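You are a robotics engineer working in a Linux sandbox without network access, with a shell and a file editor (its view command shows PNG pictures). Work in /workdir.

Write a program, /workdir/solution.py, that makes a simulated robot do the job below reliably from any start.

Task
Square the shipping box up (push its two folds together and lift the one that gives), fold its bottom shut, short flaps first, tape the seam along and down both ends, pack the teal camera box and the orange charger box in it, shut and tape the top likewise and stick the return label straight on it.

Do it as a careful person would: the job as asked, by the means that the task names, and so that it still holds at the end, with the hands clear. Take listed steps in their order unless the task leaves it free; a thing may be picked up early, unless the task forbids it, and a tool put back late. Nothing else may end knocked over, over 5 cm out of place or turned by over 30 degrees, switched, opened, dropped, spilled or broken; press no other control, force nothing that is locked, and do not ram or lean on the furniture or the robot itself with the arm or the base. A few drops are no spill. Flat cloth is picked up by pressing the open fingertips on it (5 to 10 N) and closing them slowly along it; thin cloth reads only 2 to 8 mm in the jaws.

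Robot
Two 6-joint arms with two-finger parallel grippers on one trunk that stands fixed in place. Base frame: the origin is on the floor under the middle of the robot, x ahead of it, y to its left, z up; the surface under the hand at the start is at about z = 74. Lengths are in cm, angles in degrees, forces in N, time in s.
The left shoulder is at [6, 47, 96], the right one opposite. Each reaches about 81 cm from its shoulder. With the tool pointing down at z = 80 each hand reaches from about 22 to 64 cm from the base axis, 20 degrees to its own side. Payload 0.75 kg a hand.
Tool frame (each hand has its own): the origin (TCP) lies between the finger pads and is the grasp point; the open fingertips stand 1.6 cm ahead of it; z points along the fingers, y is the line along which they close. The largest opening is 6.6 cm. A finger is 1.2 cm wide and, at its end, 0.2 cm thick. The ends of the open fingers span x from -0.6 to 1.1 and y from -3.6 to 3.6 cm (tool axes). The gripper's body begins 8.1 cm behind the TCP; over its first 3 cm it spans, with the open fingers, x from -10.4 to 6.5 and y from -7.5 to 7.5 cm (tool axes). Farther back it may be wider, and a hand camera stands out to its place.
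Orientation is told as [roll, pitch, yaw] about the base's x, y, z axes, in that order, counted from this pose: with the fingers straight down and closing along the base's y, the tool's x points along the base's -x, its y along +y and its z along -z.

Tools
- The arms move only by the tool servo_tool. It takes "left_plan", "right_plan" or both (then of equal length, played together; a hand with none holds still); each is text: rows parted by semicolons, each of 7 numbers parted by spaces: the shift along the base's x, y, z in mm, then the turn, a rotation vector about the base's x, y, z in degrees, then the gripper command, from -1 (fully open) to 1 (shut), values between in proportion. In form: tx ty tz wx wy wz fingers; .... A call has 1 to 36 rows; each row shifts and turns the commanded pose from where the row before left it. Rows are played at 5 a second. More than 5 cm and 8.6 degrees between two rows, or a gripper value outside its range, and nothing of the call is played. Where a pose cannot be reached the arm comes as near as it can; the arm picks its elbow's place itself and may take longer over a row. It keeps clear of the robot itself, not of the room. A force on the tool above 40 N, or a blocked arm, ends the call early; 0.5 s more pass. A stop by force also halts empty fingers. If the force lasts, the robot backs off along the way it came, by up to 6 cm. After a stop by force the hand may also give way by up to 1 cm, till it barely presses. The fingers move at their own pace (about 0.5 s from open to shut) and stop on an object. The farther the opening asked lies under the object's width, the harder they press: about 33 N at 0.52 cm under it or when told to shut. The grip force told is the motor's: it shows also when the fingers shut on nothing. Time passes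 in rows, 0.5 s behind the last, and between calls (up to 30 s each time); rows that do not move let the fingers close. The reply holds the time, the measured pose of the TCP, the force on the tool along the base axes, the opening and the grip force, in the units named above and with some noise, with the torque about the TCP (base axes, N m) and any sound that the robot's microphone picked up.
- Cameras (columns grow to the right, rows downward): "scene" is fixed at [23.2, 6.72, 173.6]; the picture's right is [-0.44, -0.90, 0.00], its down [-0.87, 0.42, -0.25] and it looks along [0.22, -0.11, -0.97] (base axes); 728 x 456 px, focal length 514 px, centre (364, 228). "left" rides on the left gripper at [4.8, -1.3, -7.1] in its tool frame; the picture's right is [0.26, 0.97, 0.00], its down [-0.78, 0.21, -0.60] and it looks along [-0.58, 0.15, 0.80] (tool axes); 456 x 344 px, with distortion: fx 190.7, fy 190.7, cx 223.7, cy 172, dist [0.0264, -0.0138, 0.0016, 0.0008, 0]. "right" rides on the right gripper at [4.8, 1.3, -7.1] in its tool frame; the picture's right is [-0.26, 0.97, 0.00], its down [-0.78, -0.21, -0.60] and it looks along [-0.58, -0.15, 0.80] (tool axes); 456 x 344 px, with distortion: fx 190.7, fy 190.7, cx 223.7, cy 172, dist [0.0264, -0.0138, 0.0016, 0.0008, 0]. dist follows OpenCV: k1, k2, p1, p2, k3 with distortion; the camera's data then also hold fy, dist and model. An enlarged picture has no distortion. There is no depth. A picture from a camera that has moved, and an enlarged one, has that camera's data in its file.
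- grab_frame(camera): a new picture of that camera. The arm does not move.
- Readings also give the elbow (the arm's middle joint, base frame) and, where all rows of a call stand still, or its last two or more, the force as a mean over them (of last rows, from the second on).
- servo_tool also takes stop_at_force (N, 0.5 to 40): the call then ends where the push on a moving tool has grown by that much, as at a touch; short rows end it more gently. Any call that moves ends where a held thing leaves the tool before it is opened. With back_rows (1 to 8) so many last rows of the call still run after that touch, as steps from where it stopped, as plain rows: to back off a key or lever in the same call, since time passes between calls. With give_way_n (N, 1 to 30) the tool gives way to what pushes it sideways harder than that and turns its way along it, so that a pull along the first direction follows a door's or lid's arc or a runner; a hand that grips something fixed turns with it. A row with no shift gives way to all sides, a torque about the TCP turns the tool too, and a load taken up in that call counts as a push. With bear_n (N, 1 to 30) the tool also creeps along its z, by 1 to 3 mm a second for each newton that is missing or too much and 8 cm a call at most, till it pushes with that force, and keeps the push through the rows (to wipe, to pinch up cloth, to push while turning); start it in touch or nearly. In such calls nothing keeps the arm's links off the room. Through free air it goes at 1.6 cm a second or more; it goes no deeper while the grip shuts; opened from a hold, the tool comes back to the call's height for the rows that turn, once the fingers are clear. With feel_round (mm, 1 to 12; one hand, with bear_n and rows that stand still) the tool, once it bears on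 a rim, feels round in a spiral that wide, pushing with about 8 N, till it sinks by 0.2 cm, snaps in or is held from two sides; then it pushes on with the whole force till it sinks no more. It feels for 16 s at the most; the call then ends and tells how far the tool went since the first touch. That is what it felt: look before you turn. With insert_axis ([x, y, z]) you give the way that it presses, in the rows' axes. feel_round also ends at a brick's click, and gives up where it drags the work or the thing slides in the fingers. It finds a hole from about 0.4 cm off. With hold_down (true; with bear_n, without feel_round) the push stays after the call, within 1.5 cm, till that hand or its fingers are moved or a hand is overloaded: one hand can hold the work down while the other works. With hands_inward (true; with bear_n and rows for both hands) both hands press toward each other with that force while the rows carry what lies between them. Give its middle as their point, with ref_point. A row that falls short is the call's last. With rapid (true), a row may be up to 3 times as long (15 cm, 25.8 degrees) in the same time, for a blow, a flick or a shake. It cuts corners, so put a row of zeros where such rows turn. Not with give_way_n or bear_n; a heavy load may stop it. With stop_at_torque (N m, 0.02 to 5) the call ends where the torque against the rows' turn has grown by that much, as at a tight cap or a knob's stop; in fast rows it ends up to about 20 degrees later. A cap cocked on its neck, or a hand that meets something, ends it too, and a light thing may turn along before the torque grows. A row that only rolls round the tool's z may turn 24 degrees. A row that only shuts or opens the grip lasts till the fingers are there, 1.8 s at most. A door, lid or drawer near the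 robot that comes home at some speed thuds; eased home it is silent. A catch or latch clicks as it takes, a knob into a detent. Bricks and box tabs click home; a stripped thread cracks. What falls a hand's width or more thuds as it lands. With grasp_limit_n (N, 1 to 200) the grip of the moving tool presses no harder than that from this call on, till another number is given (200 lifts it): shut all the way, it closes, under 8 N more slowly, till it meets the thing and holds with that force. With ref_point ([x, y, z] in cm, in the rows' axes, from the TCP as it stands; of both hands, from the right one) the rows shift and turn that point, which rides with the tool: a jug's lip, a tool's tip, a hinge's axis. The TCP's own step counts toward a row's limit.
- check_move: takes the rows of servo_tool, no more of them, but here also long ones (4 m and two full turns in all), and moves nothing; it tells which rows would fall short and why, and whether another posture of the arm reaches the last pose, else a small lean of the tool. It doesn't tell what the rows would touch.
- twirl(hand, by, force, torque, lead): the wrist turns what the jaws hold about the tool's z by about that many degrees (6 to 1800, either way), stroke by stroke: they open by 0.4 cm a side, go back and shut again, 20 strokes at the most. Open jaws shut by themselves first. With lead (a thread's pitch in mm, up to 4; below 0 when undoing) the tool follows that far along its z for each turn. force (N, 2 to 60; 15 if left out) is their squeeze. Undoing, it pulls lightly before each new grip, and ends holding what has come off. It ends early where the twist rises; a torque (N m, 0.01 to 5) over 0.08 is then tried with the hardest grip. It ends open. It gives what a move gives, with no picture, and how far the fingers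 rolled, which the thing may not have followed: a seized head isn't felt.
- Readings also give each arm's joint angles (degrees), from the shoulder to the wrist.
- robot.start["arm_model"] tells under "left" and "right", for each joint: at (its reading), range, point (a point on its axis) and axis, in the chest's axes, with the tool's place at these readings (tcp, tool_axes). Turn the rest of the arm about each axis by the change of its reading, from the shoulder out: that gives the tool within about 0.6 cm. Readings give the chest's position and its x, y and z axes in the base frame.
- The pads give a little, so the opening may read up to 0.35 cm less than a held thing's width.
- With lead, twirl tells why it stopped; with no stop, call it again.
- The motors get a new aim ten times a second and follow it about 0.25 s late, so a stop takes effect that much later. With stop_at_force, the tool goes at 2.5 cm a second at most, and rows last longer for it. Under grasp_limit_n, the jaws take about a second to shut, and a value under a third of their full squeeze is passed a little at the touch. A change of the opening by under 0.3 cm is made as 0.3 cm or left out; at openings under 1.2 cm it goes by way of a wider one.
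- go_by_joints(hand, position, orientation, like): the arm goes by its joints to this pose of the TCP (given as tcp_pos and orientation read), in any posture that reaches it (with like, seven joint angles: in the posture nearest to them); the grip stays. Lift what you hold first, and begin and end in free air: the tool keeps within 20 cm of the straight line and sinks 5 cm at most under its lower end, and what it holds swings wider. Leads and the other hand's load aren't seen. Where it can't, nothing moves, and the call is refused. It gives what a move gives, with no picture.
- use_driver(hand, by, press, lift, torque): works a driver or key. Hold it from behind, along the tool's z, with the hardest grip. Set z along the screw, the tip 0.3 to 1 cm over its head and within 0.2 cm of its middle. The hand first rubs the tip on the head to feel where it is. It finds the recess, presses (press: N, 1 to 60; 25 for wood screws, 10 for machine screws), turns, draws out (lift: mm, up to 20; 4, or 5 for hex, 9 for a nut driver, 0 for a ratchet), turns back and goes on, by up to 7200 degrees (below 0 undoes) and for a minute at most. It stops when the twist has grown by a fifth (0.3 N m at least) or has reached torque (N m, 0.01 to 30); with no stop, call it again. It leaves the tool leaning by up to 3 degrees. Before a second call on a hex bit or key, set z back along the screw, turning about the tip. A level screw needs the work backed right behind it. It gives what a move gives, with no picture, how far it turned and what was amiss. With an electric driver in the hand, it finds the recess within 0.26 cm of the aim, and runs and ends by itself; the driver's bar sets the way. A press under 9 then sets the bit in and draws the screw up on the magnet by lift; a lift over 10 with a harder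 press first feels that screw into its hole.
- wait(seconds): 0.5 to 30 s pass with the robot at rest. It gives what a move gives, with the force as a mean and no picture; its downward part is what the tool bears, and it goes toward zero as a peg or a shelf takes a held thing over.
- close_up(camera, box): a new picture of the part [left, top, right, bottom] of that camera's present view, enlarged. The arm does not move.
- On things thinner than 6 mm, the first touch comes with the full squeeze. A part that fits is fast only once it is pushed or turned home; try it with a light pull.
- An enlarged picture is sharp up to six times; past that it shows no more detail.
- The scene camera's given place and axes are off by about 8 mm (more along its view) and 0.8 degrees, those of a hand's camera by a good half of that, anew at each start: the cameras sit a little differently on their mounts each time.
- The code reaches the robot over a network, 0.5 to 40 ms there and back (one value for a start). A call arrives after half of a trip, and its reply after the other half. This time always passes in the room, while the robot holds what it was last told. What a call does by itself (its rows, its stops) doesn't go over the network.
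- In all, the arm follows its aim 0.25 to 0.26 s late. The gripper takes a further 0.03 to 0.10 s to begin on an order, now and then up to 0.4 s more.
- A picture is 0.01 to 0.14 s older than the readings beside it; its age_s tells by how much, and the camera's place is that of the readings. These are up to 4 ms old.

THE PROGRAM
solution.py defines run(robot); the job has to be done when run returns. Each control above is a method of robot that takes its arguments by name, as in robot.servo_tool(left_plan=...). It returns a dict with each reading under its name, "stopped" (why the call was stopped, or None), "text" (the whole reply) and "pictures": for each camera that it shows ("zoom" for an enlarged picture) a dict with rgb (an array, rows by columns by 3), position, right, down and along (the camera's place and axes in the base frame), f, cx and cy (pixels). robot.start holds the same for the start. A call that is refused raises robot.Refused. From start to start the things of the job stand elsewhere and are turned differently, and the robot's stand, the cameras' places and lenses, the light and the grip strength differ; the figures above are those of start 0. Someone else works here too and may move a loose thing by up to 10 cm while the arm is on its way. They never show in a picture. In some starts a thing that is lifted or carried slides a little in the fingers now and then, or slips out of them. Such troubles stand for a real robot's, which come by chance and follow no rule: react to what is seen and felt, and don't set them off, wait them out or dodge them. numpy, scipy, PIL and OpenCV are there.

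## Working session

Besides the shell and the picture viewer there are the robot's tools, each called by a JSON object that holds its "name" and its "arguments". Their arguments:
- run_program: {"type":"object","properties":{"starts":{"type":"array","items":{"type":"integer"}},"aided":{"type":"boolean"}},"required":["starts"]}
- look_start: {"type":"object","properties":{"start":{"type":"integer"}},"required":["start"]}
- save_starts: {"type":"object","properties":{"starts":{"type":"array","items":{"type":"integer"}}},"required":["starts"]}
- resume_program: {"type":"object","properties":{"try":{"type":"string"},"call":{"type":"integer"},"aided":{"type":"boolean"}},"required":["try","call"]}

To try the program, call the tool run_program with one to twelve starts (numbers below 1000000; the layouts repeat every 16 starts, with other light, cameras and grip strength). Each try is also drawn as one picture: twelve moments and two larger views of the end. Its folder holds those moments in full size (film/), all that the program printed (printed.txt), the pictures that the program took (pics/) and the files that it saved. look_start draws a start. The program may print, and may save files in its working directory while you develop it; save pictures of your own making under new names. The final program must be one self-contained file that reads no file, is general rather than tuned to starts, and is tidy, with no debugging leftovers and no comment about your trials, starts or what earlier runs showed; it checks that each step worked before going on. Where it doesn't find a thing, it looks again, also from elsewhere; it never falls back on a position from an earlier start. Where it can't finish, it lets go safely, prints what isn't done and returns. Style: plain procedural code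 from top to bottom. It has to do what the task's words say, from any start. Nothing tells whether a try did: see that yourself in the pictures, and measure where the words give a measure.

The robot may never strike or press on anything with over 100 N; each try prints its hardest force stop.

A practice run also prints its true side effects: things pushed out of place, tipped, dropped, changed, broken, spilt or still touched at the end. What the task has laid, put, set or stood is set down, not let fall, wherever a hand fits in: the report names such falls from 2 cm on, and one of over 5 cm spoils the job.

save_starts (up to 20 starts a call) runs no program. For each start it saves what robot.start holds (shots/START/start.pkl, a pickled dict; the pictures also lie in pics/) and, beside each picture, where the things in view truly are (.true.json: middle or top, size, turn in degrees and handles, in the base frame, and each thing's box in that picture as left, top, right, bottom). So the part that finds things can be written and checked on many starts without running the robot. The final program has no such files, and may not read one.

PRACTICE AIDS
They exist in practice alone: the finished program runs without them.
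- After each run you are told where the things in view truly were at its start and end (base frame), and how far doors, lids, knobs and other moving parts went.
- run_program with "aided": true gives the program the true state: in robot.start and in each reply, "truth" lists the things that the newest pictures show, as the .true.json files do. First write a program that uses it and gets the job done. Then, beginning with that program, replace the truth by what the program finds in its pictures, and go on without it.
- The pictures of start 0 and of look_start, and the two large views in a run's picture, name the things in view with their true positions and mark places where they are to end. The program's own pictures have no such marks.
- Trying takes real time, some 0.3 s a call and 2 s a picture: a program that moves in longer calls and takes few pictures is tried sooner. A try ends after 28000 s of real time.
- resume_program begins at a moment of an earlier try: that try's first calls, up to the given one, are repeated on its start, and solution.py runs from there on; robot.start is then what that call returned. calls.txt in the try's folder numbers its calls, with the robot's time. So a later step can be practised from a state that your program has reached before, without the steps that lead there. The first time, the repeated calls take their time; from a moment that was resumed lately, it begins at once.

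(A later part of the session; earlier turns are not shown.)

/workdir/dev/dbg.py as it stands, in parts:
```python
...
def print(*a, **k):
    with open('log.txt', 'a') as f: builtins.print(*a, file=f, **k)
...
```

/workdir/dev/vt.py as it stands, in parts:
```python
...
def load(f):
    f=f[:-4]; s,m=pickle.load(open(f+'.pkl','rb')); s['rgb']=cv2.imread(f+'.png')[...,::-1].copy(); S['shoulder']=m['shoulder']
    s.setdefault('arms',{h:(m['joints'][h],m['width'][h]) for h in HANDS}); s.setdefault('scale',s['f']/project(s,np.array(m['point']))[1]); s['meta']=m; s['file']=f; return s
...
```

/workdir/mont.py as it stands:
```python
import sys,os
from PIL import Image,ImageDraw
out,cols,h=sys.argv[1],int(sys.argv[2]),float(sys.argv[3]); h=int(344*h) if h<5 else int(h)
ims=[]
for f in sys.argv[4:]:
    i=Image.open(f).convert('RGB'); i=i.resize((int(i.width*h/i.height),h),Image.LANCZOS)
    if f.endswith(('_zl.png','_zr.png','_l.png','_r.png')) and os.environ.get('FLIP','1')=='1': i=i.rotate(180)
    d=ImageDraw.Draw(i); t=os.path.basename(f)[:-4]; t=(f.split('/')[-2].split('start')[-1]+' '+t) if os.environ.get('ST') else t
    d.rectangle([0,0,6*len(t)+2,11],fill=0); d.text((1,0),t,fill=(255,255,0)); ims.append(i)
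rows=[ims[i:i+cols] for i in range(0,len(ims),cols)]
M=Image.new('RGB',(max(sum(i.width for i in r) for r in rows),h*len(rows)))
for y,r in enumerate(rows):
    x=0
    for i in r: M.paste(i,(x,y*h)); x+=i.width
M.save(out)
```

```bash
cd /workdir; cat dev/fit.py dev/dbg.py; cat dev/once.py dev/all.py; cat build.py; cat l t m
```

```text
TOLERANCES = (.8, .35, .12)                 # how far from its place an edge still counts, from coarse to fine
SLOPES = 16
FLAT = (0, 0, 0, 0)


# ---------------------------------------------------------------- finding things by their edges

def arms_in(shot):
    """Which pixels the arms cover."""
    covered = np.zeros(shot['rgb'].shape[:2], np.uint8)
    for hand, (q, width) in shot['arms'].items():
        points, _, tcp, axes = chain(hand, q + S['offset'][hand])
        links = [(points[0], points[2], 6, 5), (points[2], points[3], 5, 4.5), (points[3], tcp - 11 * axes[:, 2], 4.5, 4)]
        parts = [((0, side * (width / 2 + .2), TIP), (0, side * (width / 2 + 1.8), -7), .7, 2.2) for side in (1, -1)]
        parts += [((0, -7, -9.5), (0, 7, -9.5), 2.5, 2.5), ((-8.5, 0, -9.5), (5, 0, -8.5), 3, 2.5)]
        for a, b, first, last in links + [(tcp + axes @ a, tcp + axes @ b, *radii) for a, b, *radii in parts]:
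            for pixel, depth, radius in zip(*project(shot, np.linspace(a, b, 16)), np.linspace(first, last, 16)):
                if depth > radius + 1:
                    cv2.circle(covered, tuple(map(int, pixel)), int(radius * shot['f'] / depth), 1, -1)
    covered[[0, -1]] = covered[:, [0, -1]] = 1
    return covered > 0


def prepare(shot):
    """Work out how clearly an edge of each slope passes each pixel, for each tolerance."""
    if 'edges' in shot:
        return
    red, green, blue = np.moveaxis(np.log(shot['rgb'].astype(np.float32) + 15), -1, 0)
    layers = shot['layers'] = np.dstack([(red + green + blue) / 3, red - blue, green - (red + blue) / 2])
    y, x = np.mgrid[-9:10, -9:10]
    strengths = []
    for k in range(SLOPES):
        a = 180 * k / SLOPES
        along, across = x * cos(a) + y * sin(a), y * cos(a) - x * sin(a)
        kernel = across * np.exp(-across ** 2 / 2.4 - along ** 2 / 28)
        strengths.append(np.linalg.norm(cv2.filter2D(layers, -1, kernel / np.abs(kernel).sum()), axis=2))
    shot['covered'], shot['edges'] = arms_in(shot), np.zeros((len(TOLERANCES), *np.shape(strengths)), np.float32)
    grain = np.median(strengths[0][~shot['covered']]) if not shot['covered'].all() else 1.
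    for k, strength in enumerate(strengths):
        clear = np.maximum(strength - .7 * strengths[k - SLOPES // 2], 0)
        clear = (clear / (clear + max(4 * grain, .012)) * ~shot['covered']).astype(np.float32)
        for level, tolerance in enumerate(TOLERANCES):
            size = tolerance * shot['scale']
            wide = cv2.GaussianBlur(cv2.dilate(clear, np.ones((2 * int(.7 * size) + 1,) * 2)), (0, 0), .6 * size)
            shot['edges'][level, k] = (wide - cv2.blur(wide, (int(4 * shot['scale']) + 1,) * 2)) * ~shot['covered']


def pixels_of(shot, points):
    """Rows and columns; what lies outside the picture falls on its rim, which counts as covered."""
    return np.moveaxis(np.clip(np.round(project(shot, points)[0][..., ::-1]), 0, np.array(shot['rgb'].shape[:2]) - 1).astype(int), -1, 0)


def colours(shot, points):
    """Brightness, redness and greenness at these points, on a log scale; nan where they aren't in view."""
    prepare(shot)
    y, x = pixels_of(shot, points)
    return np.where(shot['covered'][y, x, None], np.nan, shot['layers'][y, x])


def outline(faces):
    """Points along the rims of these flat faces, each with the way that its rim runs."""
    points, ways = [], []
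    for face in faces:
        for a, b in zip(face, np.roll(face, -1, 0)):
            count = max(round(np.linalg.norm(b - a) / .9), 1)
            points += [a + (b - a) * (k + .5) / count for k in range(count)]
            ways += [unit(b - a)] * count
    once = np.unique(np.round(points, 1), axis=0, return_index=True)[1]
    return np.array(points)[once], np.array(ways)[once]


def in_sight(points, faces, eye):
    """Which points none of these four-cornered faces hides from this eye."""
    free = np.ones(len(points), bool)
    for face in faces:
        if len(face) == 4:
            a, b = face[1] - face[0], face[3] - face[0]
            into = np.linalg.inv(np.column_stack([a, b, unit(np.cross(a, b))]))
            here, there = (points - face[0]) @ into.T, into @ (eye - face[0])
            behind = here[:, 2] * np.sign(there[2]) < -.1
            crossing = here[:, :2] + (there[:2] - here[:, :2]) * (here[:, 2:] / (here[:, 2:] - there[2] + 1e-9))
            free &= ~(behind & (np.abs(crossing - .5) < .505).all(1))
    return free


def match(shots, shape, c, yaw, level, shifts=np.zeros((1, 3))):
    """How well a shape at c with this yaw meets the pictures' edges at each shift: the mean, the part in view and the sum."""
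    faces, points, ways = shape
    m, score, seen, count = turn(Z, yaw), 0., 0., 1e-9
    for shot in shots:
        prepare(shot)
        free = in_sight(points, faces, (shot['eye'] - c) @ m)
        here = c + points[free] @ m.T
        run = project(shot, here + .1 * ways[free] @ m.T)[0] - project(shot, here)[0]
        slopes = np.round(np.arctan2(run[:, 1], run[:, 0]) * SLOPES / np.pi).astype(int) % SLOPES
        weights = np.minimum(np.linalg.norm(run, axis=1) * 10 / shot['scale'], 1)
        y, x = pixels_of(shot, here + shifts[:, None])
        score, seen, count = score + shot['edges'][level, slopes, y, x] @ weights, seen + ~shot['covered'][y, x] @ weights, count + weights.sum()
    return score / (.75 * seen + .25 * count), seen / count, score - .05 * seen


def grid(reach, step):
    ticks = np.arange(-round(reach / step), round(reach / step) + 1) * step
    return np.array([(x, y, 0) for x in ticks for y in ticks if math.hypot(x, y) < reach + step / 2])


def locate(shots, shape, c, yaw, reach, turns, allowed=None):
    """Where a shape stands, within reach of c and so many degrees of yaw: (c, yaw, how clearly it shows, the part in view)."""
    per_cm = math.degrees(1 / np.linalg.norm(shape[1][:, :2], axis=1).max())

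    def search(c, yaw, level, reach, turns):
        step = 1.25 * TOLERANCES[level]
        shifts, yaws = grid(reach, step), yaw + np.linspace(-turns, turns, 2 * round(turns / per_cm / step / 1.3) + 1)
        table = np.array([match(shots, shape, c, a, level, shifts)[0] for a in yaws])
        if allowed and not level:
            table -= ~allowed(c + shifts)
        while True:
            i, j = np.unravel_index(table.argmax(), table.shape)
            yield c + shifts[j], yaws[i], table[i, j]
            table[np.ix_(np.abs(yaws - yaws[i]) < 2 * per_cm, np.linalg.norm(shifts - shifts[j], axis=1) < 2)] = -1
    rough = search(c, yaw, 0, reach, turns)
    better = sorted((next(search(*next(rough)[:2], 1, 1.3, 1.2 * per_cm)) for _ in range(10)), key=lambda found: -found[2])
    c, yaw, _ = max((next(search(*found[:2], 2, .6, .6 * per_cm)) for found in better[:3]), key=lambda found: found[2])
    score, seen, _ = match(shots, shape, c, yaw, 2)
    return c, yaw, score[0], seen[0]


# ---------------------------------------------------------------- the things' shapes

def shaped(faces, marks=None):
    return (faces, *outline(faces if marks is None else marks))


def slab(x, y, z):
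    """The top and the sides of a block that spans these ranges."""
    top = np.array([(x[0], y[0], z[1]), (x[1], y[0], z[1]), (x[1], y[1], z[1]), (x[0], y[1], z[1])], float)
    low = top - (z[1] - z[0]) * Z
    return [top] + [np.array([top[k - 1], top[k], low[k], low[k - 1]]) for k in range(4)]


def disc(x, y, z, radius):
    return np.array([(x + radius * cos(a), y + radius * sin(a), z) for a in np.arange(0, 360, 55 / radius)])


def carton(wall, near=FLAT, far=FLAT):
    """The box as it lies along x on its front wall: the walls from that one round by +x, then their flaps toward +y and -y."""
    side = 16.1 * (Z * sin(wall) - X * cos(wall))
    corners = np.array([-11.05 * X, 11.05 * X, 11.05 * X + side, -11.05 * X + side]) + .25 * Z
    ends = list(zip(corners, np.roll(corners, -1, 0)))
    faces = [np.array([a + 5.1 * Y, b + 5.1 * Y, b - 5.1 * Y, a - 5.1 * Y]) for a, b in ends]
    for out, angles in ((Y, near), (-Y, far)):
        for (a, b), angle in zip(ends, angles):
            along = unit(b - a)
            a, b, leaf = a + .3 * along + 5.1 * out, b - .3 * along + 5.1 * out, 8 * (out * cos(angle) + np.cross(along, Y) * sin(angle))
            faces.append(np.array([a, b, b + leaf, a + leaf]))
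    return faces


def box_faces(rim, wall, flaps):
    """The box's faces as it lies (rim None) or as it stands, about its middle, with its upper rim so high."""
    if rim is None:
        return carton(wall, flaps)
    faces = carton(wall, flaps)[:12 if rim > 15 else 8]
    return [(face - np.mean(faces[:4], (0, 1))) @ turn(X, 90).T + (rim - 5) * Z for face in faces]


def small_box(length, height):
    return shaped(slab((-length / 2, length / 2), (-2.5, 2.5), (0, height)))


def label_feeder():
    """The label, along x from its free end, on top of its feeder."""
    return shaped(slab((-5.7, 5.7), (-3.8, 3.8), (0, 7.55))[:1] + slab((-2.4, 8.2), (-5.9, 5.9), (0, 7.5)))


def tape_gun():
    """The gun as it lies on its side, its nose toward x."""
    handle = slab((-15.2, -2), (-3.2, -.2), (0, 3))[0]
    return shaped([], [disc(3.7, 1.1, 5.4, 5.4), disc(3.7, 1.1, 5.5, 3.7), disc(14.1, -4.9, 5.6, 1.2), handle])
# ---- development helpers
import json, pickle, os, builtins, time, sys, re, traceback
np.set_printoptions(precision=2, suppress=True, linewidth=200)
D = {'n': 0}
_m = re.search(r'start(\d+)', os.getcwd()); START = int(_m.group(1)) if _m else 0
def print(*a, **k):
    with open('log.txt', 'a') as f: builtins.print(*a, file=f, **k)
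def f1(v, n=1): return ' '.join(f'{x:.{n}f}' for x in v)
def where():
    skip = ('call', 'move', 'go', 'shift', 'set_grip', 'g', '<lambda>', '<listcomp>', '<genexpr>', 'where', 'attempt', 'run', 'exp', 'job', '<module>', 'glide')
    fr = [f for f in traceback.extract_stack() if f.filename == where.__code__.co_filename and f.name not in skip]
    return '/'.join(f.name for f in fr[1:4] or fr) + (':%d' % fr[min(len(fr)-1, 1)].lineno if fr else '')
_call = call
def call(name, **kw):
    try: r = _call(name, **kw)
    except S['robot'].Refused as e:
        D['n'] += 1; print(f"[{D['n']}] REFUSED", name, str(e)[:100], where()); raise
    D['n'] += 1
    if 'truth' in r: D['truth'] = {t['name']: t for t in r['truth']}; D.setdefault('all', {}).update(D['truth'])
    if 'left_tcp_pos' in r:
        with open('data.jsonl', 'a') as f:
            f.write(json.dumps({'n': D['n'], 'name': name, 'by': where(), 'kw': {k: v for k, v in kw.items() if 'plan' not in k}, 'push': {h: np.array(S['push'][h]).tolist() for h in HANDS},
                                'pose': {h: pose(h)[0].tolist() for h in HANDS},
                                'goal': {h: [np.array(S['goal'][h][0]).tolist(), S['goal'][h][1].tolist()] for h in HANDS}, 'r': {k: v for k, v in r.items() if k not in ('pictures',)}})+'\n')
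        for l in r['text'].split('\n'):
            if l and not l.startswith(('left_', 'right_', 'left joints', 'right joints', 'chest', 'clock', 'stops so', 'heard: rip')): print(f"[{D['n']}] >>", l[:150], '@', where())
    if name == 'grab_frame': cv2.imwrite(f"p{D['n']:04d}_{kw['camera'][0]}.png", r['pictures'][kw['camera']]['rgb'][..., ::-1])
    return r
_look = look
def look(camera, point, radius):
    shot = _look(camera, point, radius)
    if shot:
        nm = f"p{D['n']:04d}_z{camera[0]}"; cv2.imwrite(nm+'.png', shot['rgb'][..., ::-1]); D['shots'] = D.get('shots', [])[-5:]+[nm]
        pickle.dump(({k: v for k, v in shot.items() if k != 'rgb'}, dict(truth=D.get('truth'), all=D.get('all'), tag=where(), point=point, S={k: S.get(k) for k in ('shoulder', 'offset', 'at', 'box', 'size', 'table', 'found', 'foot')})), open(nm+'.pkl', 'wb'))
        shot['name'] = nm
    return shot
def true_box():
    T = D.get('truth') or {}; s = ''
    if BOX in T:
        t = T[BOX]; s += f"c={f1(t['centre'])} yaw={t['yaw']:.0f} tilt={t['tilt']}"
    ab = {'left': 'L', 'right': 'R', 'front': 'F', 'back': 'K', 'wall': 'w', 'top': 't', 'bottom': 'b', 'flap': ''}
    return s+' '+' '.join(sorted((''.join(ab[w] for w in n.split()[2:])[::-1]+f"={t['now']:.0f}") for n, t in T.items() if 'now' in t and abs(t['now']) >= .5))
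def true_of(name):
    if name == BOX: return true_box()
    t = (D.get('truth') or {}).get({GUN: 'red tape gun'}.get(name, name))
    return t and f"{f1(t['centre'])} yaw={t['yaw']} tilt={t['tilt']}"
_locate = locate
def locate(*a, **k):
    r = D['located'] = _locate(*a, **k); return r
_find = find
def find(name, shots, *a, **k):
    ok = _find(name, shots, *a, **k); c, yaw, clear, seen = D['located']
    b = S['box']
    print(f"[{D['n']}] {'saw' if ok else 'MISS'} {name.split()[0]} {''.join(s['camera'][0] for s in shots)} {f1(c[:2])} {yaw:.0f} q={clear:.2f}/{seen:.2f}", f"w{b['wall']:.0f} f{f1(b['flaps'], 0)}" if name == BOX else '', '| T', true_of(name))
    return ok
_still = still_there
def still_there(name, *cameras):
    c = S['at'][name][0]; D['located'] = None
    try: _still(name, *cameras)
    finally:
        if D['located']:
            h, _, clear, seen = D['located']
            if clear < ENOUGH[name]+.03 or np.linalg.norm(h-c) > .5: print(f"[{D['n']}] still {name.split()[0]} d={f1((h-c)[:2])} q={clear:.2f}/{seen:.2f}")
def show(hands=HANDS, tag=''):
    r = S['now']
    for h in ([hands] if isinstance(hands, str) else hands):
        p, R = pose(h); c, Rc = S['goal'][h]
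        print(f"[{D['n']}]{tag} {h[0].upper()} p={f1(p)} e={f1(p-c)} eR={f1(turn_between(Rc, R), 0)} F={f1(r[h+'_contact_force'], 0)} w={r[h+'_width']}")
def snap(cam='scene'): return call('grab_frame', camera=cam)['pictures'][cam]
def tr(tag=''): print(f"[{D['n']}] T{tag}", true_box())
def mark(tag='end', quiet=False):
    pickle.dump(({k: v for k, v in S.items() if k not in ('robot', 'cameras', 'now')} | {'now': {k: v for k, v in S['now'].items() if k not in ('pictures', 'truth')}}, D), open(f'state_{tag}.pkl', 'wb'))
    if not quiet: print('MARK', tag, D['n'], 't=%.0f' % S['now']['clock'])
def marked(name):
    f = globals()[name]
    def g(*a, **k):
        D['count'] = D.get('count', {}); D['count'][name] = D['count'].get(name, 0)+1
        mark(f"{name}{D['count'][name]}", True); return f(*a, **k)
    globals()[name] = g
for _n in ('drag_flat bend_back_flap crack_walls push_folds stand_up carry fold_short_flaps shut_bottom shut_top push_long_flap hold_seam take_gun tape_seam return_gun '
           'turn_over spread_long_flaps pack set_aside take_label stick_label tape').split(): marked(_n)
_room = room_for
def room_for(*a, **k):
    r = _room(*a, **k); print('  room', f1(r[0][:2]), round(r[1])); return r
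def init(robot):
    if RESUME:
        s, d = pickle.load(open(RESUME, 'rb')); S.update(s); D.update(d); S['robot'] = robot; S['cameras'] = pickle.load(open(D['cameras'], 'rb'))
    else:
        begin(robot); D['cameras'] = os.path.abspath('cameras.pkl'); pickle.dump(S['cameras'], open('cameras.pkl', 'wb')); D['truth'] = {t['name']: t for t in robot.start.get('truth', [])}
def job(first='survey', last='put_label', retry=True):
    names = [s.__name__ for s, _ in JOB]
    for step, _ in JOB[names.index(first):names.index(last)+1]:
        mark(step.__name__)
        if not retry: step()
        elif not attempt(step): print('GAVE UP', step.__name__); break
        if step is survey: print('table %.2f near %.1f left %.1f foot %.1f' % (S['table'], S['near'], S['far left'], S['foot'](-10)))
    mark('end')
def run(robot):
    t = time.time()
    try: init(robot); exp(robot)
    except Exception:
        print('\n'.join(l.strip()[:150] for l in traceback.format_exc().split('\n')[-11:] if l.strip() and '^' not in l and '~' not in l)); mark('crash')
    print('real', round(time.time()-t))
    _call('close_up', camera='scene', box=[0, 0, 24, 15])
def exp(robot):
    job(retry=False)
def exp(robot):
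    job()
#!/usr/bin/env python3
"""build.py exp.py [try tag]  -> solution.py = libs + dbg + exp ; prints try and call for resume_program"""
import sys,re,pickle,glob,os
exp=open(sys.argv[1]).read(); res='None'
if len(sys.argv)>2:
    d=sorted(glob.glob(f'runs/{sys.argv[2]}*'))[0]; f=os.path.abspath(f"{d}/state_{sys.argv[3] if len(sys.argv)>3 else 'end'}.pkl")
    print('RESUME',d.split('/')[1],'call',pickle.load(open(f,'rb'))[1]['n']); res=repr(f)
libs=re.search(r'#LIBS (.*)',exp); libs=libs.group(1).split() if libs else ['core','vision','fit','see','steps','job']
open('solution.py','w').write("\n\n".join(open(f'dev/{l}.py').read() for l in libs+['dbg'])+'\nRESUME='+res+'\n'+exp)
compile(open('solution.py').read(),'solution.py','exec')
#!/bin/bash
for d in /workdir/runs/$1*; do echo "== $(basename $d)"; cut -c1-${2:-200} $d/log.txt | tail -n +${3:-1}; tail -12 $d/printed.txt; done
#!/usr/bin/env python3
"""t RUN from to : trace of calls"""
import sys,json,glob,numpy as np
d=sorted(glob.glob(f'/workdir/runs/{sys.argv[1]}*'))[0]; a,b=int(sys.argv[2]),int(sys.argv[3]); hands=sys.argv[4] if len(sys.argv)>4 else 'lr'
f=lambda v,n=1:' '.join(f'{x:.{n}f}' for x in v); last={}
for l in open(d+'/data.jsonl'):
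    j=json.loads(l)
    if a<=j['n']<=b:
        r=j['r']; s=f"{j['n']} {j['by'].split('/')[-1][-22:]}"
        for h in ('left','right'):
            if h[0] in hands and (j['goal'][h],j['push'][h],r[h+'_width'])!=last.get(h):
                s+=f" |{h[0].upper()} p={f(j['pose'][h])} e={f(np.array(j['pose'][h])-j['goal'][h][0])} F={f(r[h+'_contact_force'],0)} w={r[h+'_width']}"
            last[h]=(j['goal'][h],j['push'][h],r[h+'_width'])
        T={t['name']:t for t in r.get('truth',[])}; ab={'left':'L','right':'R','front':'F','back':'K','wall':'w','top':'t','bottom':'b','flap':''}
        t=T.get('shipping box'); x=(f"{f(t['centre'])} y{t['yaw']:.0f} t{t['tilt']} " if t else '')+' '.join(sorted(''.join(ab[w] for w in n.split()[2:])[::-1]+f"={t['now']:.0f}" for n,t in T.items() if 'now' in t and abs(t['now'])>=1.5 and 'back wall' not in n and 'right wall' not in n))
        if 'red tape gun' in T and 'g' in hands: t=T['red tape gun']; x+=f" G {f(t['centre'])} y{t['yaw']:.0f} t{t['tilt']}"
        print(s,r.get('heard') or '','||'+x if x!=last.get('x') else ''); last['x']=x
#!/bin/bash
# m RUN cols scale [pattern]  -> pics/m.png
rm -f /workdir/pics/m.png; d=$(ls -d /workdir/runs/$1* | head -1); python3 /workdir/mont.py /workdir/pics/m.png $2 $3 $(ls $d/${4:-p[0-9]*}.png)
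```

```bash
cd /workdir; cat dev/vision.py; cat dev/vt.py; cat dry.py
```

```text
LEAFLET = np.array([72., -12., 87.])        # the back of the table, where the leaflet stands
FACING = np.array([-.81, 0, .59])
VIEWS = ((40, 12, 118, -165), (34, 44, 114, 75), (42, 42, 112, -105), (42, 0, 104, 30), (38, 8, 96, -150), (38, 16, 96, 0))


# ---------------------------------------------------------------- cameras

def turned(vector):
    return Rotation.from_rotvec(vector, degrees=True).as_matrix()


def camera_of(picture):
    return np.array(picture['position'], float), np.column_stack([picture['right'], picture['down'], picture['along']])


def placed(shot, offset, mount):
    """A camera's true place and axes, given the errors of its arm's joint readings and of its mount."""
    eye, axes = shot['told']
    eye, axes = eye + axes @ mount[:3], axes @ turned(mount[3:])
    if shot['camera'] == 'scene':
        return eye, axes
    true, read = (chain(shot['camera'], shot['arms'][shot['camera']][0] + error)[2:] for error in (offset, 0))
    m = true[1] @ read[1].T
    return true[0] + m @ (eye - read[0]), m @ axes


def project(shot, points):
    """The pixels and the depths of these points."""
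    d = (points - shot['eye']) @ shot['axes']
    return d[..., :2] / np.maximum(d[..., 2:], 1.) * shot['f'] + shot['middle'], d[..., 2]


def rays(shot, pixels):
    return np.column_stack([(pixels - shot['middle']) / shot['f'], np.ones(len(pixels))]) @ shot['axes'].T


def as_shot(camera, picture, told):
    shot = dict(camera=camera, told=told, rgb=picture['rgb'], f=picture['f'], middle=np.array([picture['cx'], picture['cy']]) - .5)
    shot['arms'] = {hand: (joints(hand) - S['offset'][hand], S['now'][hand + '_width']) for hand in HANDS}
    shot['eye'], shot['axes'] = placed(shot, S['offset'].get(camera), S['mount'][camera])
    return shot


def look(camera, point, radius):
    """An enlarged picture of what lies within radius of this point; None where the camera doesn't face it."""
    whole = S['cameras'][camera]
    eye, axes = camera_of(whole)
    if camera in HANDS:
        (pos, m), (first_pos, first_m) = reading(camera), reading(camera, S['first'])
        eye, axes = pos + m @ first_m.T @ (eye - first_pos), m @ first_m.T @ axes
    pixel, depth = project(as_shot(camera, whole, (eye, axes)), point)
    size = np.array(whole['rgb'].shape[1::-1])
    if depth < 5 or (pixel < 0).any() or (pixel > size).any():
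        return None
    half = size * np.clip(radius * whole['f'] / depth / size[1], 1 / 12, .5)
    pixel = np.clip(pixel, half, size - half)
    picture = call('close_up', camera=camera, box=[int(k) for k in np.round([*(pixel - half), *(pixel + half)])])['pictures']['zoom']
    return dict(as_shot(camera, picture, camera_of(picture)), scale=picture['f'] / depth)


def aimed(way, roll, aside=12):
    """Tool axes that put what lies this way into the part of the hand's picture that is clear of the fingers."""
    return turn(way, roll) @ tool(way, y=Z) @ turn(Y, aside)


def peer(hand, point, vantage=HOME):
    """From high up, turn a hand's camera toward this point."""
    park(hand)
    now = S['joints'][hand]
    wrist = chain(hand, np.append(vantage, now[3:]))[0][3]
    choices = [q for roll in range(0, 360, 20) for axes in [aimed(point - wrist, roll, 4)]
               for q in solve(hand, wrist + WRIST * axes[:, 2], axes) if slack(q) > 8]
    q = min(choices, key=lambda q: np.abs(q - now).sum() + 100 * (q[4] * now[4] < 0 or abs(q[3] - now[3]) > 100))
    swing(hand, q)
    glide(**{hand: q})


# ---------------------------------------------------------------- calibration

def on_leaflet(shot, size=(880, 640), scale=10):
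    """The picture in grey, the picture as if taken square to the leaflet, and the mapping from the second to the first."""
    across = unit(np.cross(Z, FACING))
    down = np.cross(across, FACING)
    lens = np.array([[shot['f'], 0, shot['middle'][0]], [0, shot['f'], shot['middle'][1]], [0, 0, 1]])
    corner = LEAFLET - (across * size[0] + down * size[1]) / 2 / scale
    mapping = lens @ shot['axes'].T @ np.column_stack([across / scale, down / scale, corner - shot['eye']])
    grey = cv2.cvtColor(shot['rgb'], cv2.COLOR_RGB2GRAY)
    return grey, cv2.warpPerspective(grey, mapping, size, flags=cv2.INTER_CUBIC | cv2.WARP_INVERSE_MAP), mapping


def detail(grey):
    smooth = cv2.GaussianBlur(grey.astype(np.float32), (0, 0), 1)
    fine = smooth - cv2.GaussianBlur(smooth, (0, 0), 6)
    return np.clip(128 + 50 * fine / np.sqrt(cv2.GaussianBlur(fine * fine, (0, 0), 10) + 20), 0, 255).astype(np.uint8)


def match_leaflet(shots):
    """Find the same points of the leaflet in the pictures: gives the best picture and (other, its pixels, the other's)."""
    greys, flats, mappings = zip(*map(on_leaflet, shots))
    features = [cv2.SIFT_create(1500).detectAndCompute(flat, None) for flat in flats]

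    def pair(i, j):
        if i == j or min(len(features[i][0]), len(features[j][0])) < 20:
            return None, []
        good = [a for a, b in cv2.BFMatcher().knnMatch(features[i][1], features[j][1], 2) if a.distance < .8 * b.distance]
        if len(good) < 20:
            return None, []
        here = np.float32([features[i][0][k.queryIdx].pt for k in good])
        mapping, fits = cv2.findHomography(here, np.float32([features[j][0][k.trainIdx].pt for k in good]), cv2.RANSAC, 2.5)
        return mapping, here[fits[:, 0] > 0]
    richest = sorted((i for i, shot in enumerate(shots) if shot['camera'] in HANDS), key=lambda i: -len(features[i][0]))[:4]
    pairs = {i: [pair(i, j) for j in range(len(shots))] for i in richest}
    best = max(pairs, key=lambda i: sum(len(points) ** .5 for _, points in pairs[i]))
    sharp, matches = detail(flats[best]), []
    for j, (mapping, points) in enumerate(pairs[best]):
        if len(points) < 20:
            continue
        mapping = mappings[j] @ mapping
        inside = cv2.fillConvexPoly(np.zeros_like(sharp), cv2.convexHull(points.astype(np.int32)), 1)
        corners = cv2.goodFeaturesToTrack(sharp, 300, .05, 10, mask=inside, blockSize=7)
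        if corners is None or len(corners) < 30:
            continue
        for _ in range(2):
            other = detail(cv2.warpPerspective(greys[j], mapping, sharp.shape[::-1], flags=cv2.INTER_CUBIC | cv2.WARP_INVERSE_MAP))
            moved = cv2.calcOpticalFlowPyrLK(sharp, other, corners, None, winSize=(21, 21), maxLevel=1)[0]
            change, fits = cv2.findHomography(corners, moved, cv2.RANSAC, .8)
            mapping = mapping if change is None else mapping @ change
        kept = corners[fits[:, 0] > 0]
        if len(kept) >= max(30, .4 * len(corners)):
            kept = kept[np.linspace(0, len(kept) - 1, 30).astype(int)]
            matches.append((shots[j], *(cv2.perspectiveTransform(kept, m)[:, 0].astype(float) for m in (mappings[best], mapping))))
    return shots[best], matches


def adjust(first, matches):
    """The errors of the joints' zero points and of the cameras' mounts that make the pictures agree.

    Gives them, with the points seen on the leaflet and the misfit in pixels."""
    shots, cameras = [first] + [match[0] for match in matches], (*HANDS, 'scene')
    spread = np.array([[1.5, 1, 1, 4, 4, 4]] * 2 + [[.3, .3, .7, .4, .4, .4]] * 2 + [[.6, .6, 1.4, .6, .6, .6], [20, 1, 1, 1, 1, 1]]
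                      + [[.08, .08, .08, .15, .15, .2]] * len(shots))

    def misfits(scaled):
        errors = scaled.reshape(-1, 6) * spread
        seen = []
        for shot, play in zip(shots, errors[6:]):
            k = cameras.index(shot['camera'])
            eye, axes = placed(shot, errors[k] + play, errors[2 + k])
            seen.append(dict(shot, eye=eye, axes=axes))
        shift, swing_, tilt = errors[5, :3]
        normal = FACING + swing_ * Y + tilt * np.cross(Y, FACING)
        ways = rays(seen[0], np.concatenate([match[1] for match in matches]))
        points = seen[0]['eye'] + ways * ((LEAFLET + shift * X - seen[0]['eye']) @ normal / (ways @ normal))[:, None]
        return np.array([project(shot, part)[0] - match[2] for shot, part, match in zip(seen[1:], np.split(points, len(matches)), matches)]), points
    scaled = optimize.least_squares(lambda k: np.append(k, misfits(k)[0] / .08), np.zeros(spread.size), method='lm', xtol=1e-4, ftol=1e-4).x
    errors, (misfit, points) = scaled.reshape(-1, 6) * spread, misfits(scaled)
    return dict(zip(HANDS, errors[:2])), dict(zip(cameras, errors[2:5])), points, misfit.std()


def calibrate():
    """Look at the leaflet from many postures, and learn from that where the hands and the cameras truly are."""
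    def facing(hand, x, y, z, roll):
        tip = np.array([x, SIDE[hand] * y, z])
        axes = aimed(LEAFLET - tip, SIDE[hand] * roll)
        return solve(hand, at_tip(tip, axes), axes)[0]
    park(*HANDS)
    shots = [look('scene', LEAFLET, 27)]
    for views in (VIEWS, VIEWS[::-1]):
        for k, (left, right) in enumerate(zip(views, views[::-1])):
            glide(left=facing('left', *left), right=facing('right', *right))
            call('wait', seconds=.5)
            shots += [look(camera, LEAFLET, 27) for camera in (*HANDS, 'scene')[:3 if views != VIEWS and k % 2 else 2]]
        park(*HANDS)
        first, matches = match_leaflet([shot for shot in shots if shot])
        cameras = [first['camera']] + [match[0]['camera'] for match in matches]
        if 'scene' in cameras and min(map(cameras.count, HANDS)) >= 5:
            offsets, mounts, points, misfit = adjust(first, matches)
            if misfit < .6:
                S['offset'], S['mount'], S['leaflet'] = offsets, mounts, points
                for hand in HANDS:
                    S['joints'][hand] = S['joints'][hand] + offsets[hand]
                    S['goal'][hand] = chain(hand, S['joints'][hand])[2:]
                return [dict(shot, **dict(zip(('eye', 'axes'), placed(shot, offsets.get(shot['camera']), mounts[shot['camera']]))))
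                        for shot in shots if shot]
    raise Amiss('the leaflet cannot be made out')
import sys,glob,json,pickle,time,os
for _f in ('core','vision','fit'): exec(open(f'/workdir/dev/{_f}.py').read())
np.set_printoptions(precision=2,suppress=True,linewidth=200)
TABLE=74.
def load(f):
    f=f[:-4]; s,m=pickle.load(open(f+'.pkl','rb')); s['rgb']=cv2.imread(f+'.png')[...,::-1].copy(); S['shoulder']=m['shoulder']
    s.setdefault('arms',{h:(m['joints'][h],m['width'][h]) for h in HANDS}); s.setdefault('scale',s['f']/project(s,np.array(m['point']))[1]); s['meta']=m; s['file']=f; return s
def shots_of(d,tag=None):
    fs=sorted(glob.glob(d+'/p*_z*.pkl'),key=lambda f:int(os.path.basename(f)[1:].split('_')[0]))
    return [load(f) for f in fs if tag is None or pickle.load(open(f,'rb'))[1]['tag']==tag]
def dirs(run): return sorted(glob.glob(f'/workdir/runs/{run}_start*'),key=lambda d:int(d.split('start')[1]))
def alltruth(d):
    T={}
    for f in sorted(glob.glob(d+'/p*_z*.pkl')): T.update(pickle.load(open(f,'rb'))[1]['all'] or {})
    return T
def draw(shot,items,name,mask=True):
    im=shot['rgb'][...,::-1].copy()
    if mask: prepare(shot); im[shot['covered']]=im[shot['covered']]//2+np.uint8([0,60,0])
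    for shape,c,yaw,col in items:
        m=turn(Z,yaw); free=in_sight(shape[1],shape[0],(shot['eye']-c)@m)
        for p in project(shot,c+shape[1][free]@m.T)[0]: cv2.circle(im,(int(round(p[0])),int(round(p[1]))),1,col,-1)
    cv2.imwrite(f'/tmp/{name}.png',im); return f'/tmp/{name}.png'
def montage(fs,cols,sc): os.system(f'cd /workdir; FLIP=0 python3 mont.py pics/m.png {cols} {sc} '+' '.join(fs))
#!/usr/bin/env python3
"""dry.py START... : kinematic dry run of solution.py (no physics)"""
import sys,os,pickle,json,copy,shutil,glob,numpy as np
from scipy.spatial.transform import Rotation as Rot
EDGE={0:(23,47.5,64),1:(32.7,42.6,75),2:(27.8,42,68),3:(27.5,50,68),4:(28,47,68),5:(27.5,52,68),6:(22.5,46,60),7:(27.6,42.5,68),8:(22,36.5,64),9:(22,47.6,56.3),10:(22.3,57,60),11:(27.5,45,68),12:(27,47,68),13:(31,45,70),14:(27,52,66),15:(22,47,60)}
FLATS={0:(41.5,-11.5,-90),1:(53.3,-15.1,-111),2:(46.9,-13.6,-74),3:(41.5,0,-70),4:(43.8,-8.9,-76),5:(45.8,-1.1,-107),6:(46.6,-10,-110),7:(51.6,-14.7,-86),8:(41.5,-21.5,-90),9:(36.7,-11.5,-85),10:(36.7,-3.7,-82),11:(46.4,-8.8,-97),12:(42.8,-7.9,-67),13:(49.8,-10.5,-94),14:(45.2,-8.2,-76),15:(39.2,-9.6,-105)}
GUNS={0:(44.5,-50.5,10),1:(53,-53.4,11),2:(48,-60.4,-7),3:(49.7,-45.2,17),4:(46.2,-54.1,12),5:(48.9,-42.8,-9),6:(43.8,-51.4,-3),7:(49.4,-52.8,5),8:(44.5,-60.5,10),9:(44.9,-47.1,1),10:(43.5,-44,10),11:(48,-52,0),12:(50.7,-53.4,19),13:(52,-52,5),14:(48.1,-48.6,-3),15:(45,-48.9,29)}
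H=('left','right')
G=np.array([[x,y,z] for x in(-10.4,-5,0,6.5) for y in(-2,2) for z in(-8.1,-11.1)]+[[x,y,z] for x in(-2,2) for y in(-7.5,-4,4,7.5) for z in(-8.1,-11.1)]+[[0,0,-15],[0,0,-20],[0,0,-4],[0,0,0]])
def dry(st):
    d=f'/tmp/dry_start{st}'; shutil.rmtree(d,ignore_errors=True); os.makedirs(d)
    start=pickle.load(open(f'/workdir/shots/{st%16}/start.pkl','rb'))
    T=json.load(open(f'/workdir/shots/{st%16}/pics/000_scene.true.json')); T={t['name']:t for t in (T if isinstance(T,list) else T['things'])}
    os.chdir(d); ns={}; exec(compile(open('/workdir/solution.py').read(),'solution.py','exec'),ns); S=ns['S']; ns['RESUME']=None
    W={}
    class R:
        class Refused(Exception): pass
        def __init__(s): s.start=start; s.q=None; s.t=0; s.w={h:6.6 for h in H}
        def setup(s):
            if s.q is None: s.q={h:np.delete(np.array(S['now'][h+'_joint angles'],float),2) for h in H}; s.p={h:copy.deepcopy(S['aim'][h]) for h in H}
            s.at=ns['where']()
        def warn(s,k,m):
            k=(s.at,k); W[k]=min(W.get(k,99),m)
        def pts(s,h):
            P,_,t,m=ns['chain'](h,s.q[h]); return t+G@m.T, np.linspace(P[2],P[3],7), t+np.array([[0,k*(s.w[h]/2+e),z] for k in(1,-1) for e,z in((.2,1.6),(1.5,-3))])@m.T
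        def chk(s,h):
            g,f,tips=s.pts(h); g2,f2,_=s.pts('left' if h=='right' else 'right'); h=h[0].upper()
            if g[:-2,2].min()<74.8: s.warn(h+' table',g[:-2,2].min()-74)
            a=np.vstack([g,f])
            if ((a[:,0]<17.8)&(a[:,2]<83)).any(): s.warn(h+' body',a[a[:,2]<83,0].min())
            dd=np.linalg.norm(a[:,None]-np.vstack([g2,f2])[None],axis=-1).min()
            if dd<2: s.warn(h+' other arm',dd)
            if a[:,1].min()<min(-66,GUNS[st%16][1]-16) and h=='R': s.warn('R wall',a[:,1].min())
            if 'at' not in S: return
            a=np.vstack([a,tips]); z=a[:,2]-74
            dd=(S['foot'](a[:,1])+.73*z-a[:,0])[z<22]
            if len(dd) and dd.min()<1: s.warn(h+' leaflet',dd.min())
            for n,top in ((ns['LABEL'],7.6),(ns['GUN'],5.6),(ns['TEAL'],4.2),(ns['ORANGE'],3.4)):
                if n==ns['GUN'] and ('gun' in s.at or 'tape' in s.at) or n==ns['LABEL'] and 'take_label' in s.at: continue
                if n in ns['SIZES'] and ('move_item' in s.at or S['at'][n][0][2]>74.3): continue
                dd=np.hypot(np.maximum(ns['apart'](a,n),0),np.maximum(z-top,0)).min()
                if n==ns['LABEL']:
                    c,u,v=ns['frame'](n); b=(a-c)@np.column_stack([u,v,[0,0,1]])
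                    ds=np.minimum(np.linalg.norm(np.maximum(np.abs(b-[2.9,0,3.75])-[5.3,5.9,3.75],0),axis=1),np.linalg.norm(np.maximum(np.abs(b-[0,0,7.5])-[5.7,3.8,.2],0),axis=1)+.5); dd=ds.min()
                    if dd<.8 and os.environ.get('V'): c,u,v=ns['frame'](); print(s.at,h,((a[ds.argmin()]-c)@np.column_stack([u,v,[0,0,1]])).round(1),round(dd,1))
                if dd<.8: s.warn(h+' '+n.split()[0 if n in ns['SIZES'] else 1],dd)
        def reply(s,text=''):
            r={'clock':s.t,'heard':'rip snap','stopped':None,'text':text}
            for h in H:
                _,_,p,m=ns['chain'](h,s.q[h]); F=np.zeros(3)
                r.update({h+'_tcp_pos':p.tolist(),h+'_orientation':Rot.from_matrix(m@ns['DOWN']).as_euler('xyz',degrees=True).tolist(),h+'_contact_force':F.tolist(),h+'_wrist_torque':[0,0,0],h+'_width':s.w[h],h+'_grasp_force':30,h+'_joint angles':np.insert(s.q[h],2,0).tolist()})
            return r
        def servo_tool(s,**k):
            s.setup(); rows={h:np.array([[float(x) for x in r.split()] for r in k[h+'_plan'].split(';')]) for h in H if h+'_plan' in k}
            for i in range(len(list(rows.values())[0])):
                s.t+=.2
                for h,r in rows.items():
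                    p,m=s.p[h]; s.p[h]=(p+r[i,:3]/10,Rot.from_rotvec(r[i,3:6],degrees=True).as_matrix()@m); s.w[h]=3.3*(1-r[i,6])
                    q=ns['solve'](h,*s.p[h],s.q[h])
                    if q is None or min((q-ns['LOWEST']).min(),(ns['HIGHEST']-q).min())<0: s.warn(h+' LIMIT'+('' if q is None else str(np.argmin(np.minimum(q-ns['LOWEST'],ns['HIGHEST']-q)))),ns['slack'](q))
                    if q is not None:
                        if np.abs(q-s.q[h]).max()>35: s.warn(h+' fast',-np.abs(q-s.q[h]).max())
                        s.q[h]=q
                    s.chk(h)
            s.t+=.5; return s.reply()
        def go_by_joints(s,hand,position,orientation,like):
            s.setup(); m=Rot.from_euler('xyz',orientation,degrees=True).as_matrix()@ns['DOWN']; s.p[hand]=(np.array(position),m)
            s.q[hand]=ns['solve'](hand,np.array(position),m,np.delete(np.array(like),2)); s.t+=2; return s.reply()
        def wait(s,seconds): s.setup(); s.t+=seconds; return s.reply()
        def close_up(s,camera,box): return {}
    def survey():
        P=lambda x,y,*_:np.array([x,y,74.]); e,l,f=EDGE[st%16]; tt=lambda n,a=0:(P(*T[n]['centre']),T[n]['yaw']+a)
        S.update(table=74.,found=set(),size=dict(ns['SIZES']),box=dict(rim=None,wall=3.2,flaps=(0,0,0,0)),foot=np.poly1d([0,f]),near=e); S['far left']=l
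        S['at']={ns['BOX']:(P(*FLATS[st%16]),FLATS[st%16][2]+180),ns['GUN']:(P(*GUNS[st%16]),GUNS[st%16][2]),ns['LABEL']:tt(ns['LABEL'],90),ns['TEAL']:tt(ns['TEAL']),ns['ORANGE']:tt(ns['ORANGE'])}
        ns['park'](*H)
    ns['JOB']=((survey,''),)+ns['JOB'][1:]; ns['survey']=survey
    def views(*a): yield []
    ns['views']=views; ns['find']=lambda *a:True; ns['still_there']=lambda *a:None; ns['mark']=lambda *a:None
    ns['touch']=lambda h,way=-ns['Z'],reach=4,step=.25:(ns['shift'](h,way*1.2),S['goal'][h][0])[1]
    ns['pinch']=lambda h,*a:ns['set_grip'](h,1.)
    ns['call']=ns['_call']
    exec(os.environ.get('PRE',''),ns)
    r=R(); _i=ns['init']; ns['init']=lambda rb:(_i(rb),r.setup()); ns['run'](r)
    L=open('log.txt').read().split('\n'); print('==',st,'t=%d'%r.t,' |'.join(l[6:] for l in L if l.startswith('  room')))
    print(''.join('  '+l[:200]+'\n' for l in L if l and not l.startswith(('  room','table','real'))),end='')
    by={}
    for (at,k),m in W.items(): k=(at if os.environ.get('V') else at.split(':')[0],k); by[k]=min(by.get(k,99),m)
    if by: print('   '+'; '.join(f"{at}: {k} {m:.1f}" for (at,k),m in by.items()))
for a in sys.argv[1:]: dry(int(a))
```

```bash
cd /workdir; for s in 0 3 4 7; do echo "== $s"; python3 - <<E
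import pickle
for t in ('bend_back_flap1','push_folds1'):
    try: print(t, pickle.load(open('runs/109_start$s/state_%s.pkl'%t,'rb'))[1]['n'], end='; ')
    except Exception as e: print(t,'-',end='; ')
print()
E
done; ./l 109_start0 170 | tail -12
```

```text
== 0
bend_back_flap1 163; push_folds1 -; 
== 3
bend_back_flap1 101; push_folds1 147; 
== 4
bend_back_flap1 121; push_folds1 171; 
== 7
bend_back_flap1 160; push_folds1 210; 
  room 43.0 -3.0 96
[129] saw shipping slr 42.3 -3.9 99 q=0.31/0.92 w5 f0 0 0 0 | T c=41.7 -4.4 74.2 yaw=-81 tilt=0 wK=178
[163] saw shipping slr 42.3 -4.0 99 q=0.21/0.58 w5 f0 0 0 0 | T c=41.9 -4.4 74.2 yaw=-81 tilt=0 wK=178 wL=2
File "solution.py", line 1732, in g
mark(f"{name}{D['count'][name]}", True); return f(*a, **k)
File "solution.py", line 990, in crack_walls
pinch('left', *CARD, 'the flap')
File "solution.py", line 352, in pinch
raise Amiss('the fingers missed ' + what)
<run_path>.Amiss: the fingers missed the flap
MARK crash 197 t=316
real 444
```

```bash
cd /workdir; ./t 109_start3 101 125 r | cut -c1-170; echo; ./t 109_start0 168 184 r | cut -c1-170; echo;  ./t 109_start4 126 140 r | cut -c1-170
```

```text
102 ready:980 |R p=41.7 -32.1 115.5 e=-0.0 0.2 0.2 F=8 2 4 w=6.6  ||44.5 -1.9 74.2 y-86 t0 wL=2
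103 ready:980 |R p=48.7 -48.5 129.0 e=-0.3 -0.0 0.2 F=-5 -1 -4 w=6.6  
104 ready:980 |R p=33.6 -26.7 93.0 e=0.0 0.1 0.3 F=1 0 3 w=6.6  
105 bend_back_flap:980 |R p=32.1 -18.7 79.2 e=0.1 0.2 0.3 F=-3 -4 4 w=6.6  
106 touch:980 |R p=32.1 -18.6 79.0 e=0.1 0.2 0.3 F=-2 -4 5 w=6.6  
107 touch:980 |R p=32.1 -18.6 78.7 e=0.1 0.2 0.3 F=-1 -4 6 w=6.6  
108 touch:980 |R p=32.1 -18.6 78.4 e=0.1 0.2 0.2 F=-3 -4 6 w=6.6  
109 touch:980 |R p=32.1 -18.6 78.2 e=0.1 0.2 0.3 F=-3 -4 6 w=6.6  
110 touch:980 |R p=32.1 -18.7 77.9 e=0.0 0.2 0.3 F=-2 -4 5 w=6.6  
111 touch:980 |R p=32.1 -18.6 77.8 e=0.1 0.3 0.4 F=-5 -6 10 w=6.57  
112 touch:980 |R p=32.1 -18.6 77.7 e=0.0 0.3 0.6 F=-6 -6 13 w=6.54  
113 touch:980 |R p=32.1 -18.6 77.8 e=0.0 0.2 0.0 F=3 5 -7 w=6.58  
114 bend_back_flap:980 |R p=33.7 -18.5 78.1 e=-0.6 0.3 0.2 F=-14 -10 14 w=6.59  
115 bend_back_flap:980 |R p=34.9 -18.7 78.3 e=-0.8 0.0 -0.4 F=-14 -9 4 w=6.6  ||45.0 -1.6 74.2 y-84 t0 wL=2
116 bend_back_flap:980 |R p=46.8 -17.2 81.5 e=-0.1 1.0 0.8 F=-6 -3 8 w=6.56  ||45.0 -1.6 74.2 y-84 t0 bK=-150 wL=2
117 bend_back_flap:980 |R p=46.8 -17.2 81.5 e=-0.0 1.0 0.8 F=-5 -0 7 w=6.57  ||45.0 -1.6 74.2 y-84 t0 bK=-151 wL=2
118 bend_back_flap:980 |R p=35.2 -18.7 83.8 e=-0.0 -0.0 -0.0 F=4 6 -7 w=6.6  ||45.0 -1.6 74.2 y-84 t0 bK=-86 wL=2
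119 crack_walls:983 |R p=36.0 -11.1 77.3 e=0.2 0.1 0.4 F=-4 -5 5 w=0.0  
120 touch:984 |R p=36.0 -11.1 77.1 e=0.2 0.2 0.4 F=-4 -5 5 w=0.0  
121 touch:984 |R p=36.0 -11.0 76.9 e=0.2 0.3 0.4 F=-3 -5 5 w=0.0  
122 touch:984 |R p=36.1 -11.1 76.5 e=0.3 0.1 0.4 F=-3 -6 5 w=0.0  
123 touch:984 |R p=36.0 -11.2 76.3 e=0.3 0.1 0.4 F=-2 -5 5 w=0.0  
124 touch:984 |R p=36.1 -11.1 76.1 e=0.3 0.2 0.4 F=-4 -5 6 w=0.0  
125 touch:984 |R p=36.0 -11.1 75.8 e=0.3 0.2 0.4 F=-3 -5 6 w=0.0  

168 touch:980 |R p=31.7 -21.7 80.0 e=0.1 0.2 0.9 F=-3 -6 5 w=6.6  ||41.9 -4.4 74.2 y-81 t0 wL=2
169 touch:980 |R p=31.7 -21.7 79.8 e=0.1 0.2 0.9 F=-2 -4 6 w=6.6  
170 touch:980 |R p=31.7 -21.7 79.6 e=0.1 0.2 1.0 F=-2 -4 5 w=6.6  
171 touch:980 |R p=31.7 -21.7 79.3 e=0.1 0.3 0.9 F=-2 -5 6 w=6.6  
172 touch:980 |R p=31.7 -21.7 79.0 e=0.2 0.2 0.9 F=-3 -4 6 w=6.6  
173 touch:980 |R p=31.7 -21.7 78.7 e=0.2 0.2 0.8 F=-2 -4 5 w=6.6  
174 touch:980 |R p=31.7 -21.7 78.5 e=0.2 0.2 0.8 F=-2 -5 5 w=6.6  
175 touch:980 |R p=31.7 -21.7 78.3 e=0.2 0.2 0.9 F=-3 -5 5 w=6.6  
176 touch:980 |R p=31.7 -21.7 78.1 e=0.1 0.3 0.9 F=-4 -7 8 w=6.57  
177 touch:980 |R p=31.7 -21.6 78.1 e=0.1 0.3 1.2 F=-9 -8 18 w=6.54  
178 touch:980 |R p=31.5 -21.7 78.8 e=-0.1 0.2 0.7 F=2 5 -9 w=6.6  
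179 bend_back_flap:980 |R p=33.3 -21.3 78.9 e=-0.5 0.3 0.7 F=-11 -8 8 w=6.6  ||42.0 -4.3 74.2 y-81 t0 wL=2
180 bend_back_flap:980 |R p=34.8 -21.5 79.5 e=-0.4 -0.1 0.4 F=-11 -9 6 w=6.6  ||42.6 -4.1 74.2 y-78 t0 bK=-4 wL=2
181 bend_back_flap:980 |R p=46.5 -19.5 82.2 e=0.3 0.1 1.1 F=-5 -5 4 w=6.6  ||42.6 -4.1 74.2 y-78 t0 wL=2
182 bend_back_flap:980  
183 bend_back_flap:980 |R p=34.9 -21.2 85.0 e=0.2 0.2 0.8 F=4 8 -7 w=6.6  
184 crack_walls:983 |R p=34.6 -13.9 78.4 e=0.2 0.1 1.0 F=-5 -6 5 w=0.0  ||42.6 -4.0 74.2 y-78 t0 wL=2

126 ready:980 |R p=34.4 -29.5 93.4 e=-0.1 0.1 0.8 F=1 -0 3 w=6.59  ||42.6 -4.2 74.2 y-82 t0 wL=2
127 bend_back_flap:980 |R p=32.1 -21.5 79.5 e=-0.1 0.3 0.7 F=-1 -3 6 w=6.59  
128 touch:980 |R p=32.2 -21.5 79.3 e=-0.0 0.3 0.7 F=-1 -3 5 w=6.59  
129 touch:980 |R p=32.2 -21.5 79.0 e=-0.1 0.2 0.7 F=-1 -4 4 w=6.59  
130 touch:980 |R p=32.1 -21.5 78.7 e=-0.1 0.3 0.6 F=-2 -3 6 w=6.59  
131 touch:980 |R p=32.1 -21.4 78.4 e=-0.1 0.3 0.6 F=-1 -4 5 w=6.59  
132 touch:980 |R p=32.1 -21.5 78.1 e=-0.1 0.3 0.6 F=-2 -4 6 w=6.59  
133 touch:980 |R p=32.2 -21.3 77.9 e=-0.1 0.5 0.6 F=-2 -4 6 w=6.59  
134 touch:980 |R p=32.1 -21.3 77.8 e=-0.1 0.4 0.7 F=-3 -4 8 w=6.59  
135 touch:980 |R p=32.1 -21.3 77.7 e=-0.1 0.5 0.9 F=-9 -6 18 w=6.52  
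136 touch:980 |R p=32.0 -21.6 78.0 e=-0.2 0.1 0.3 F=2 5 -9 w=6.59  
137 bend_back_flap:980 |R p=34.1 -21.2 78.3 e=-0.4 0.3 0.4 F=-7 -5 4 w=6.59  ||42.7 -4.2 74.2 y-82 t0 bK=-2 wL=2
138 bend_back_flap:980 |R p=35.2 -21.2 78.9 e=-0.7 0.0 0.2 F=-10 -8 4 w=6.59  ||43.0 -4.0 74.2 y-80 t0 bK=-6 wL=2
139 bend_back_flap:980 |R p=46.8 -19.0 82.0 e=-0.1 0.8 1.3 F=-5 -3 8 w=6.55  ||43.3 -3.8 74.2 y-79 t0 bK=-142 wL=2
140 bend_back_flap:980  ||43.3 -3.8 74.2 y-79 t0 bK=-143 wL=2
```

```bash
cd /workdir; ./l 109_start4 190 | tail -22; python3 - <<E
import pickle
print(pickle.load(open('runs/109_start4/state_fold_short_flaps1.pkl','rb'))[1]['n'])
E
```

```text
[171] saw shipping slr 43.1 -4.2 98 q=0.30/0.96 w13 f0 0 -81 0 | T c=42.3 -4.3 74.2 yaw=-82 tilt=0 bK=-81 wK=168 wR=12
MARK square_up 171 t=298
[202] saw shipping slr 43.8 -13.1 98 q=0.20/0.97 w90 f0 0 -81 0 | T c=42.7 -9.6 74.2 yaw=-82 tilt=0 bK=-79 wK=103 wL=77 wR=77
MARK stand_box 202 t=377
  room 39.0 -6.0 90
[220] saw shipping slr 37.9 -6.2 94 q=0.22/0.98 w86 f0 -6 12 0 | T c=28.9 -6.0 87.1 yaw=-86 tilt=90 bF=1 bK=-79 tF=2 wK=94 wL=86 wR=86
  room 42.0 -10.0 160
[236] saw shipping slr 41.9 -11.2 167 q=0.24/0.94 w86 f0 -6 -81 3 | T c=38.1 -19.1 87.1 yaw=-14 tilt=90 bF=1 bK=-79 tF=1 wK=96 wL=84 wR=84
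MARK fold_bottom_short_flaps 236 t=449
[256] MISS shipping slr 40.5 -8.7 199 q=0.14/0.93 w86 f0 96 -81 96 | T c=34.3 -17.0 87.1 yaw=20 tilt=90 bF=1 bK=-79 bL=1 bR=1 wK=122 wL=58 wR=58
[260] MISS shipping slrslr 40.4 -8.8 199 q=0.14/0.93 w86 f0 96 -81 96 | T c=34.3 -17.0 87.1 yaw=20 tilt=90 bF=1 bK=-79 bL=1 bR=1 wK=122 wL=58 wR=58
[268] MISS shipping slrslrslr 40.5 -8.6 200 q=0.16/0.93 w86 f0 96 -81 96 | T c=34.3 -17.0 87.1 yaw=20 tilt=90 bF=1 bK=-79 bL=1 bR=1 wK=122 wL=58 wR=58
if not retry: step()
File "solution.py", line 1547, in fold_bottom_short_flaps
see_box()
File "solution.py", line 859, in see_box
return see(BOX, cameras, free, angles=True)
File "solution.py", line 852, in see
raise Amiss('the %s is not to be seen' % name)
<run_path>.Amiss: the shipping box is not to be seen
MARK crash 268 t=554
real 860
236
```

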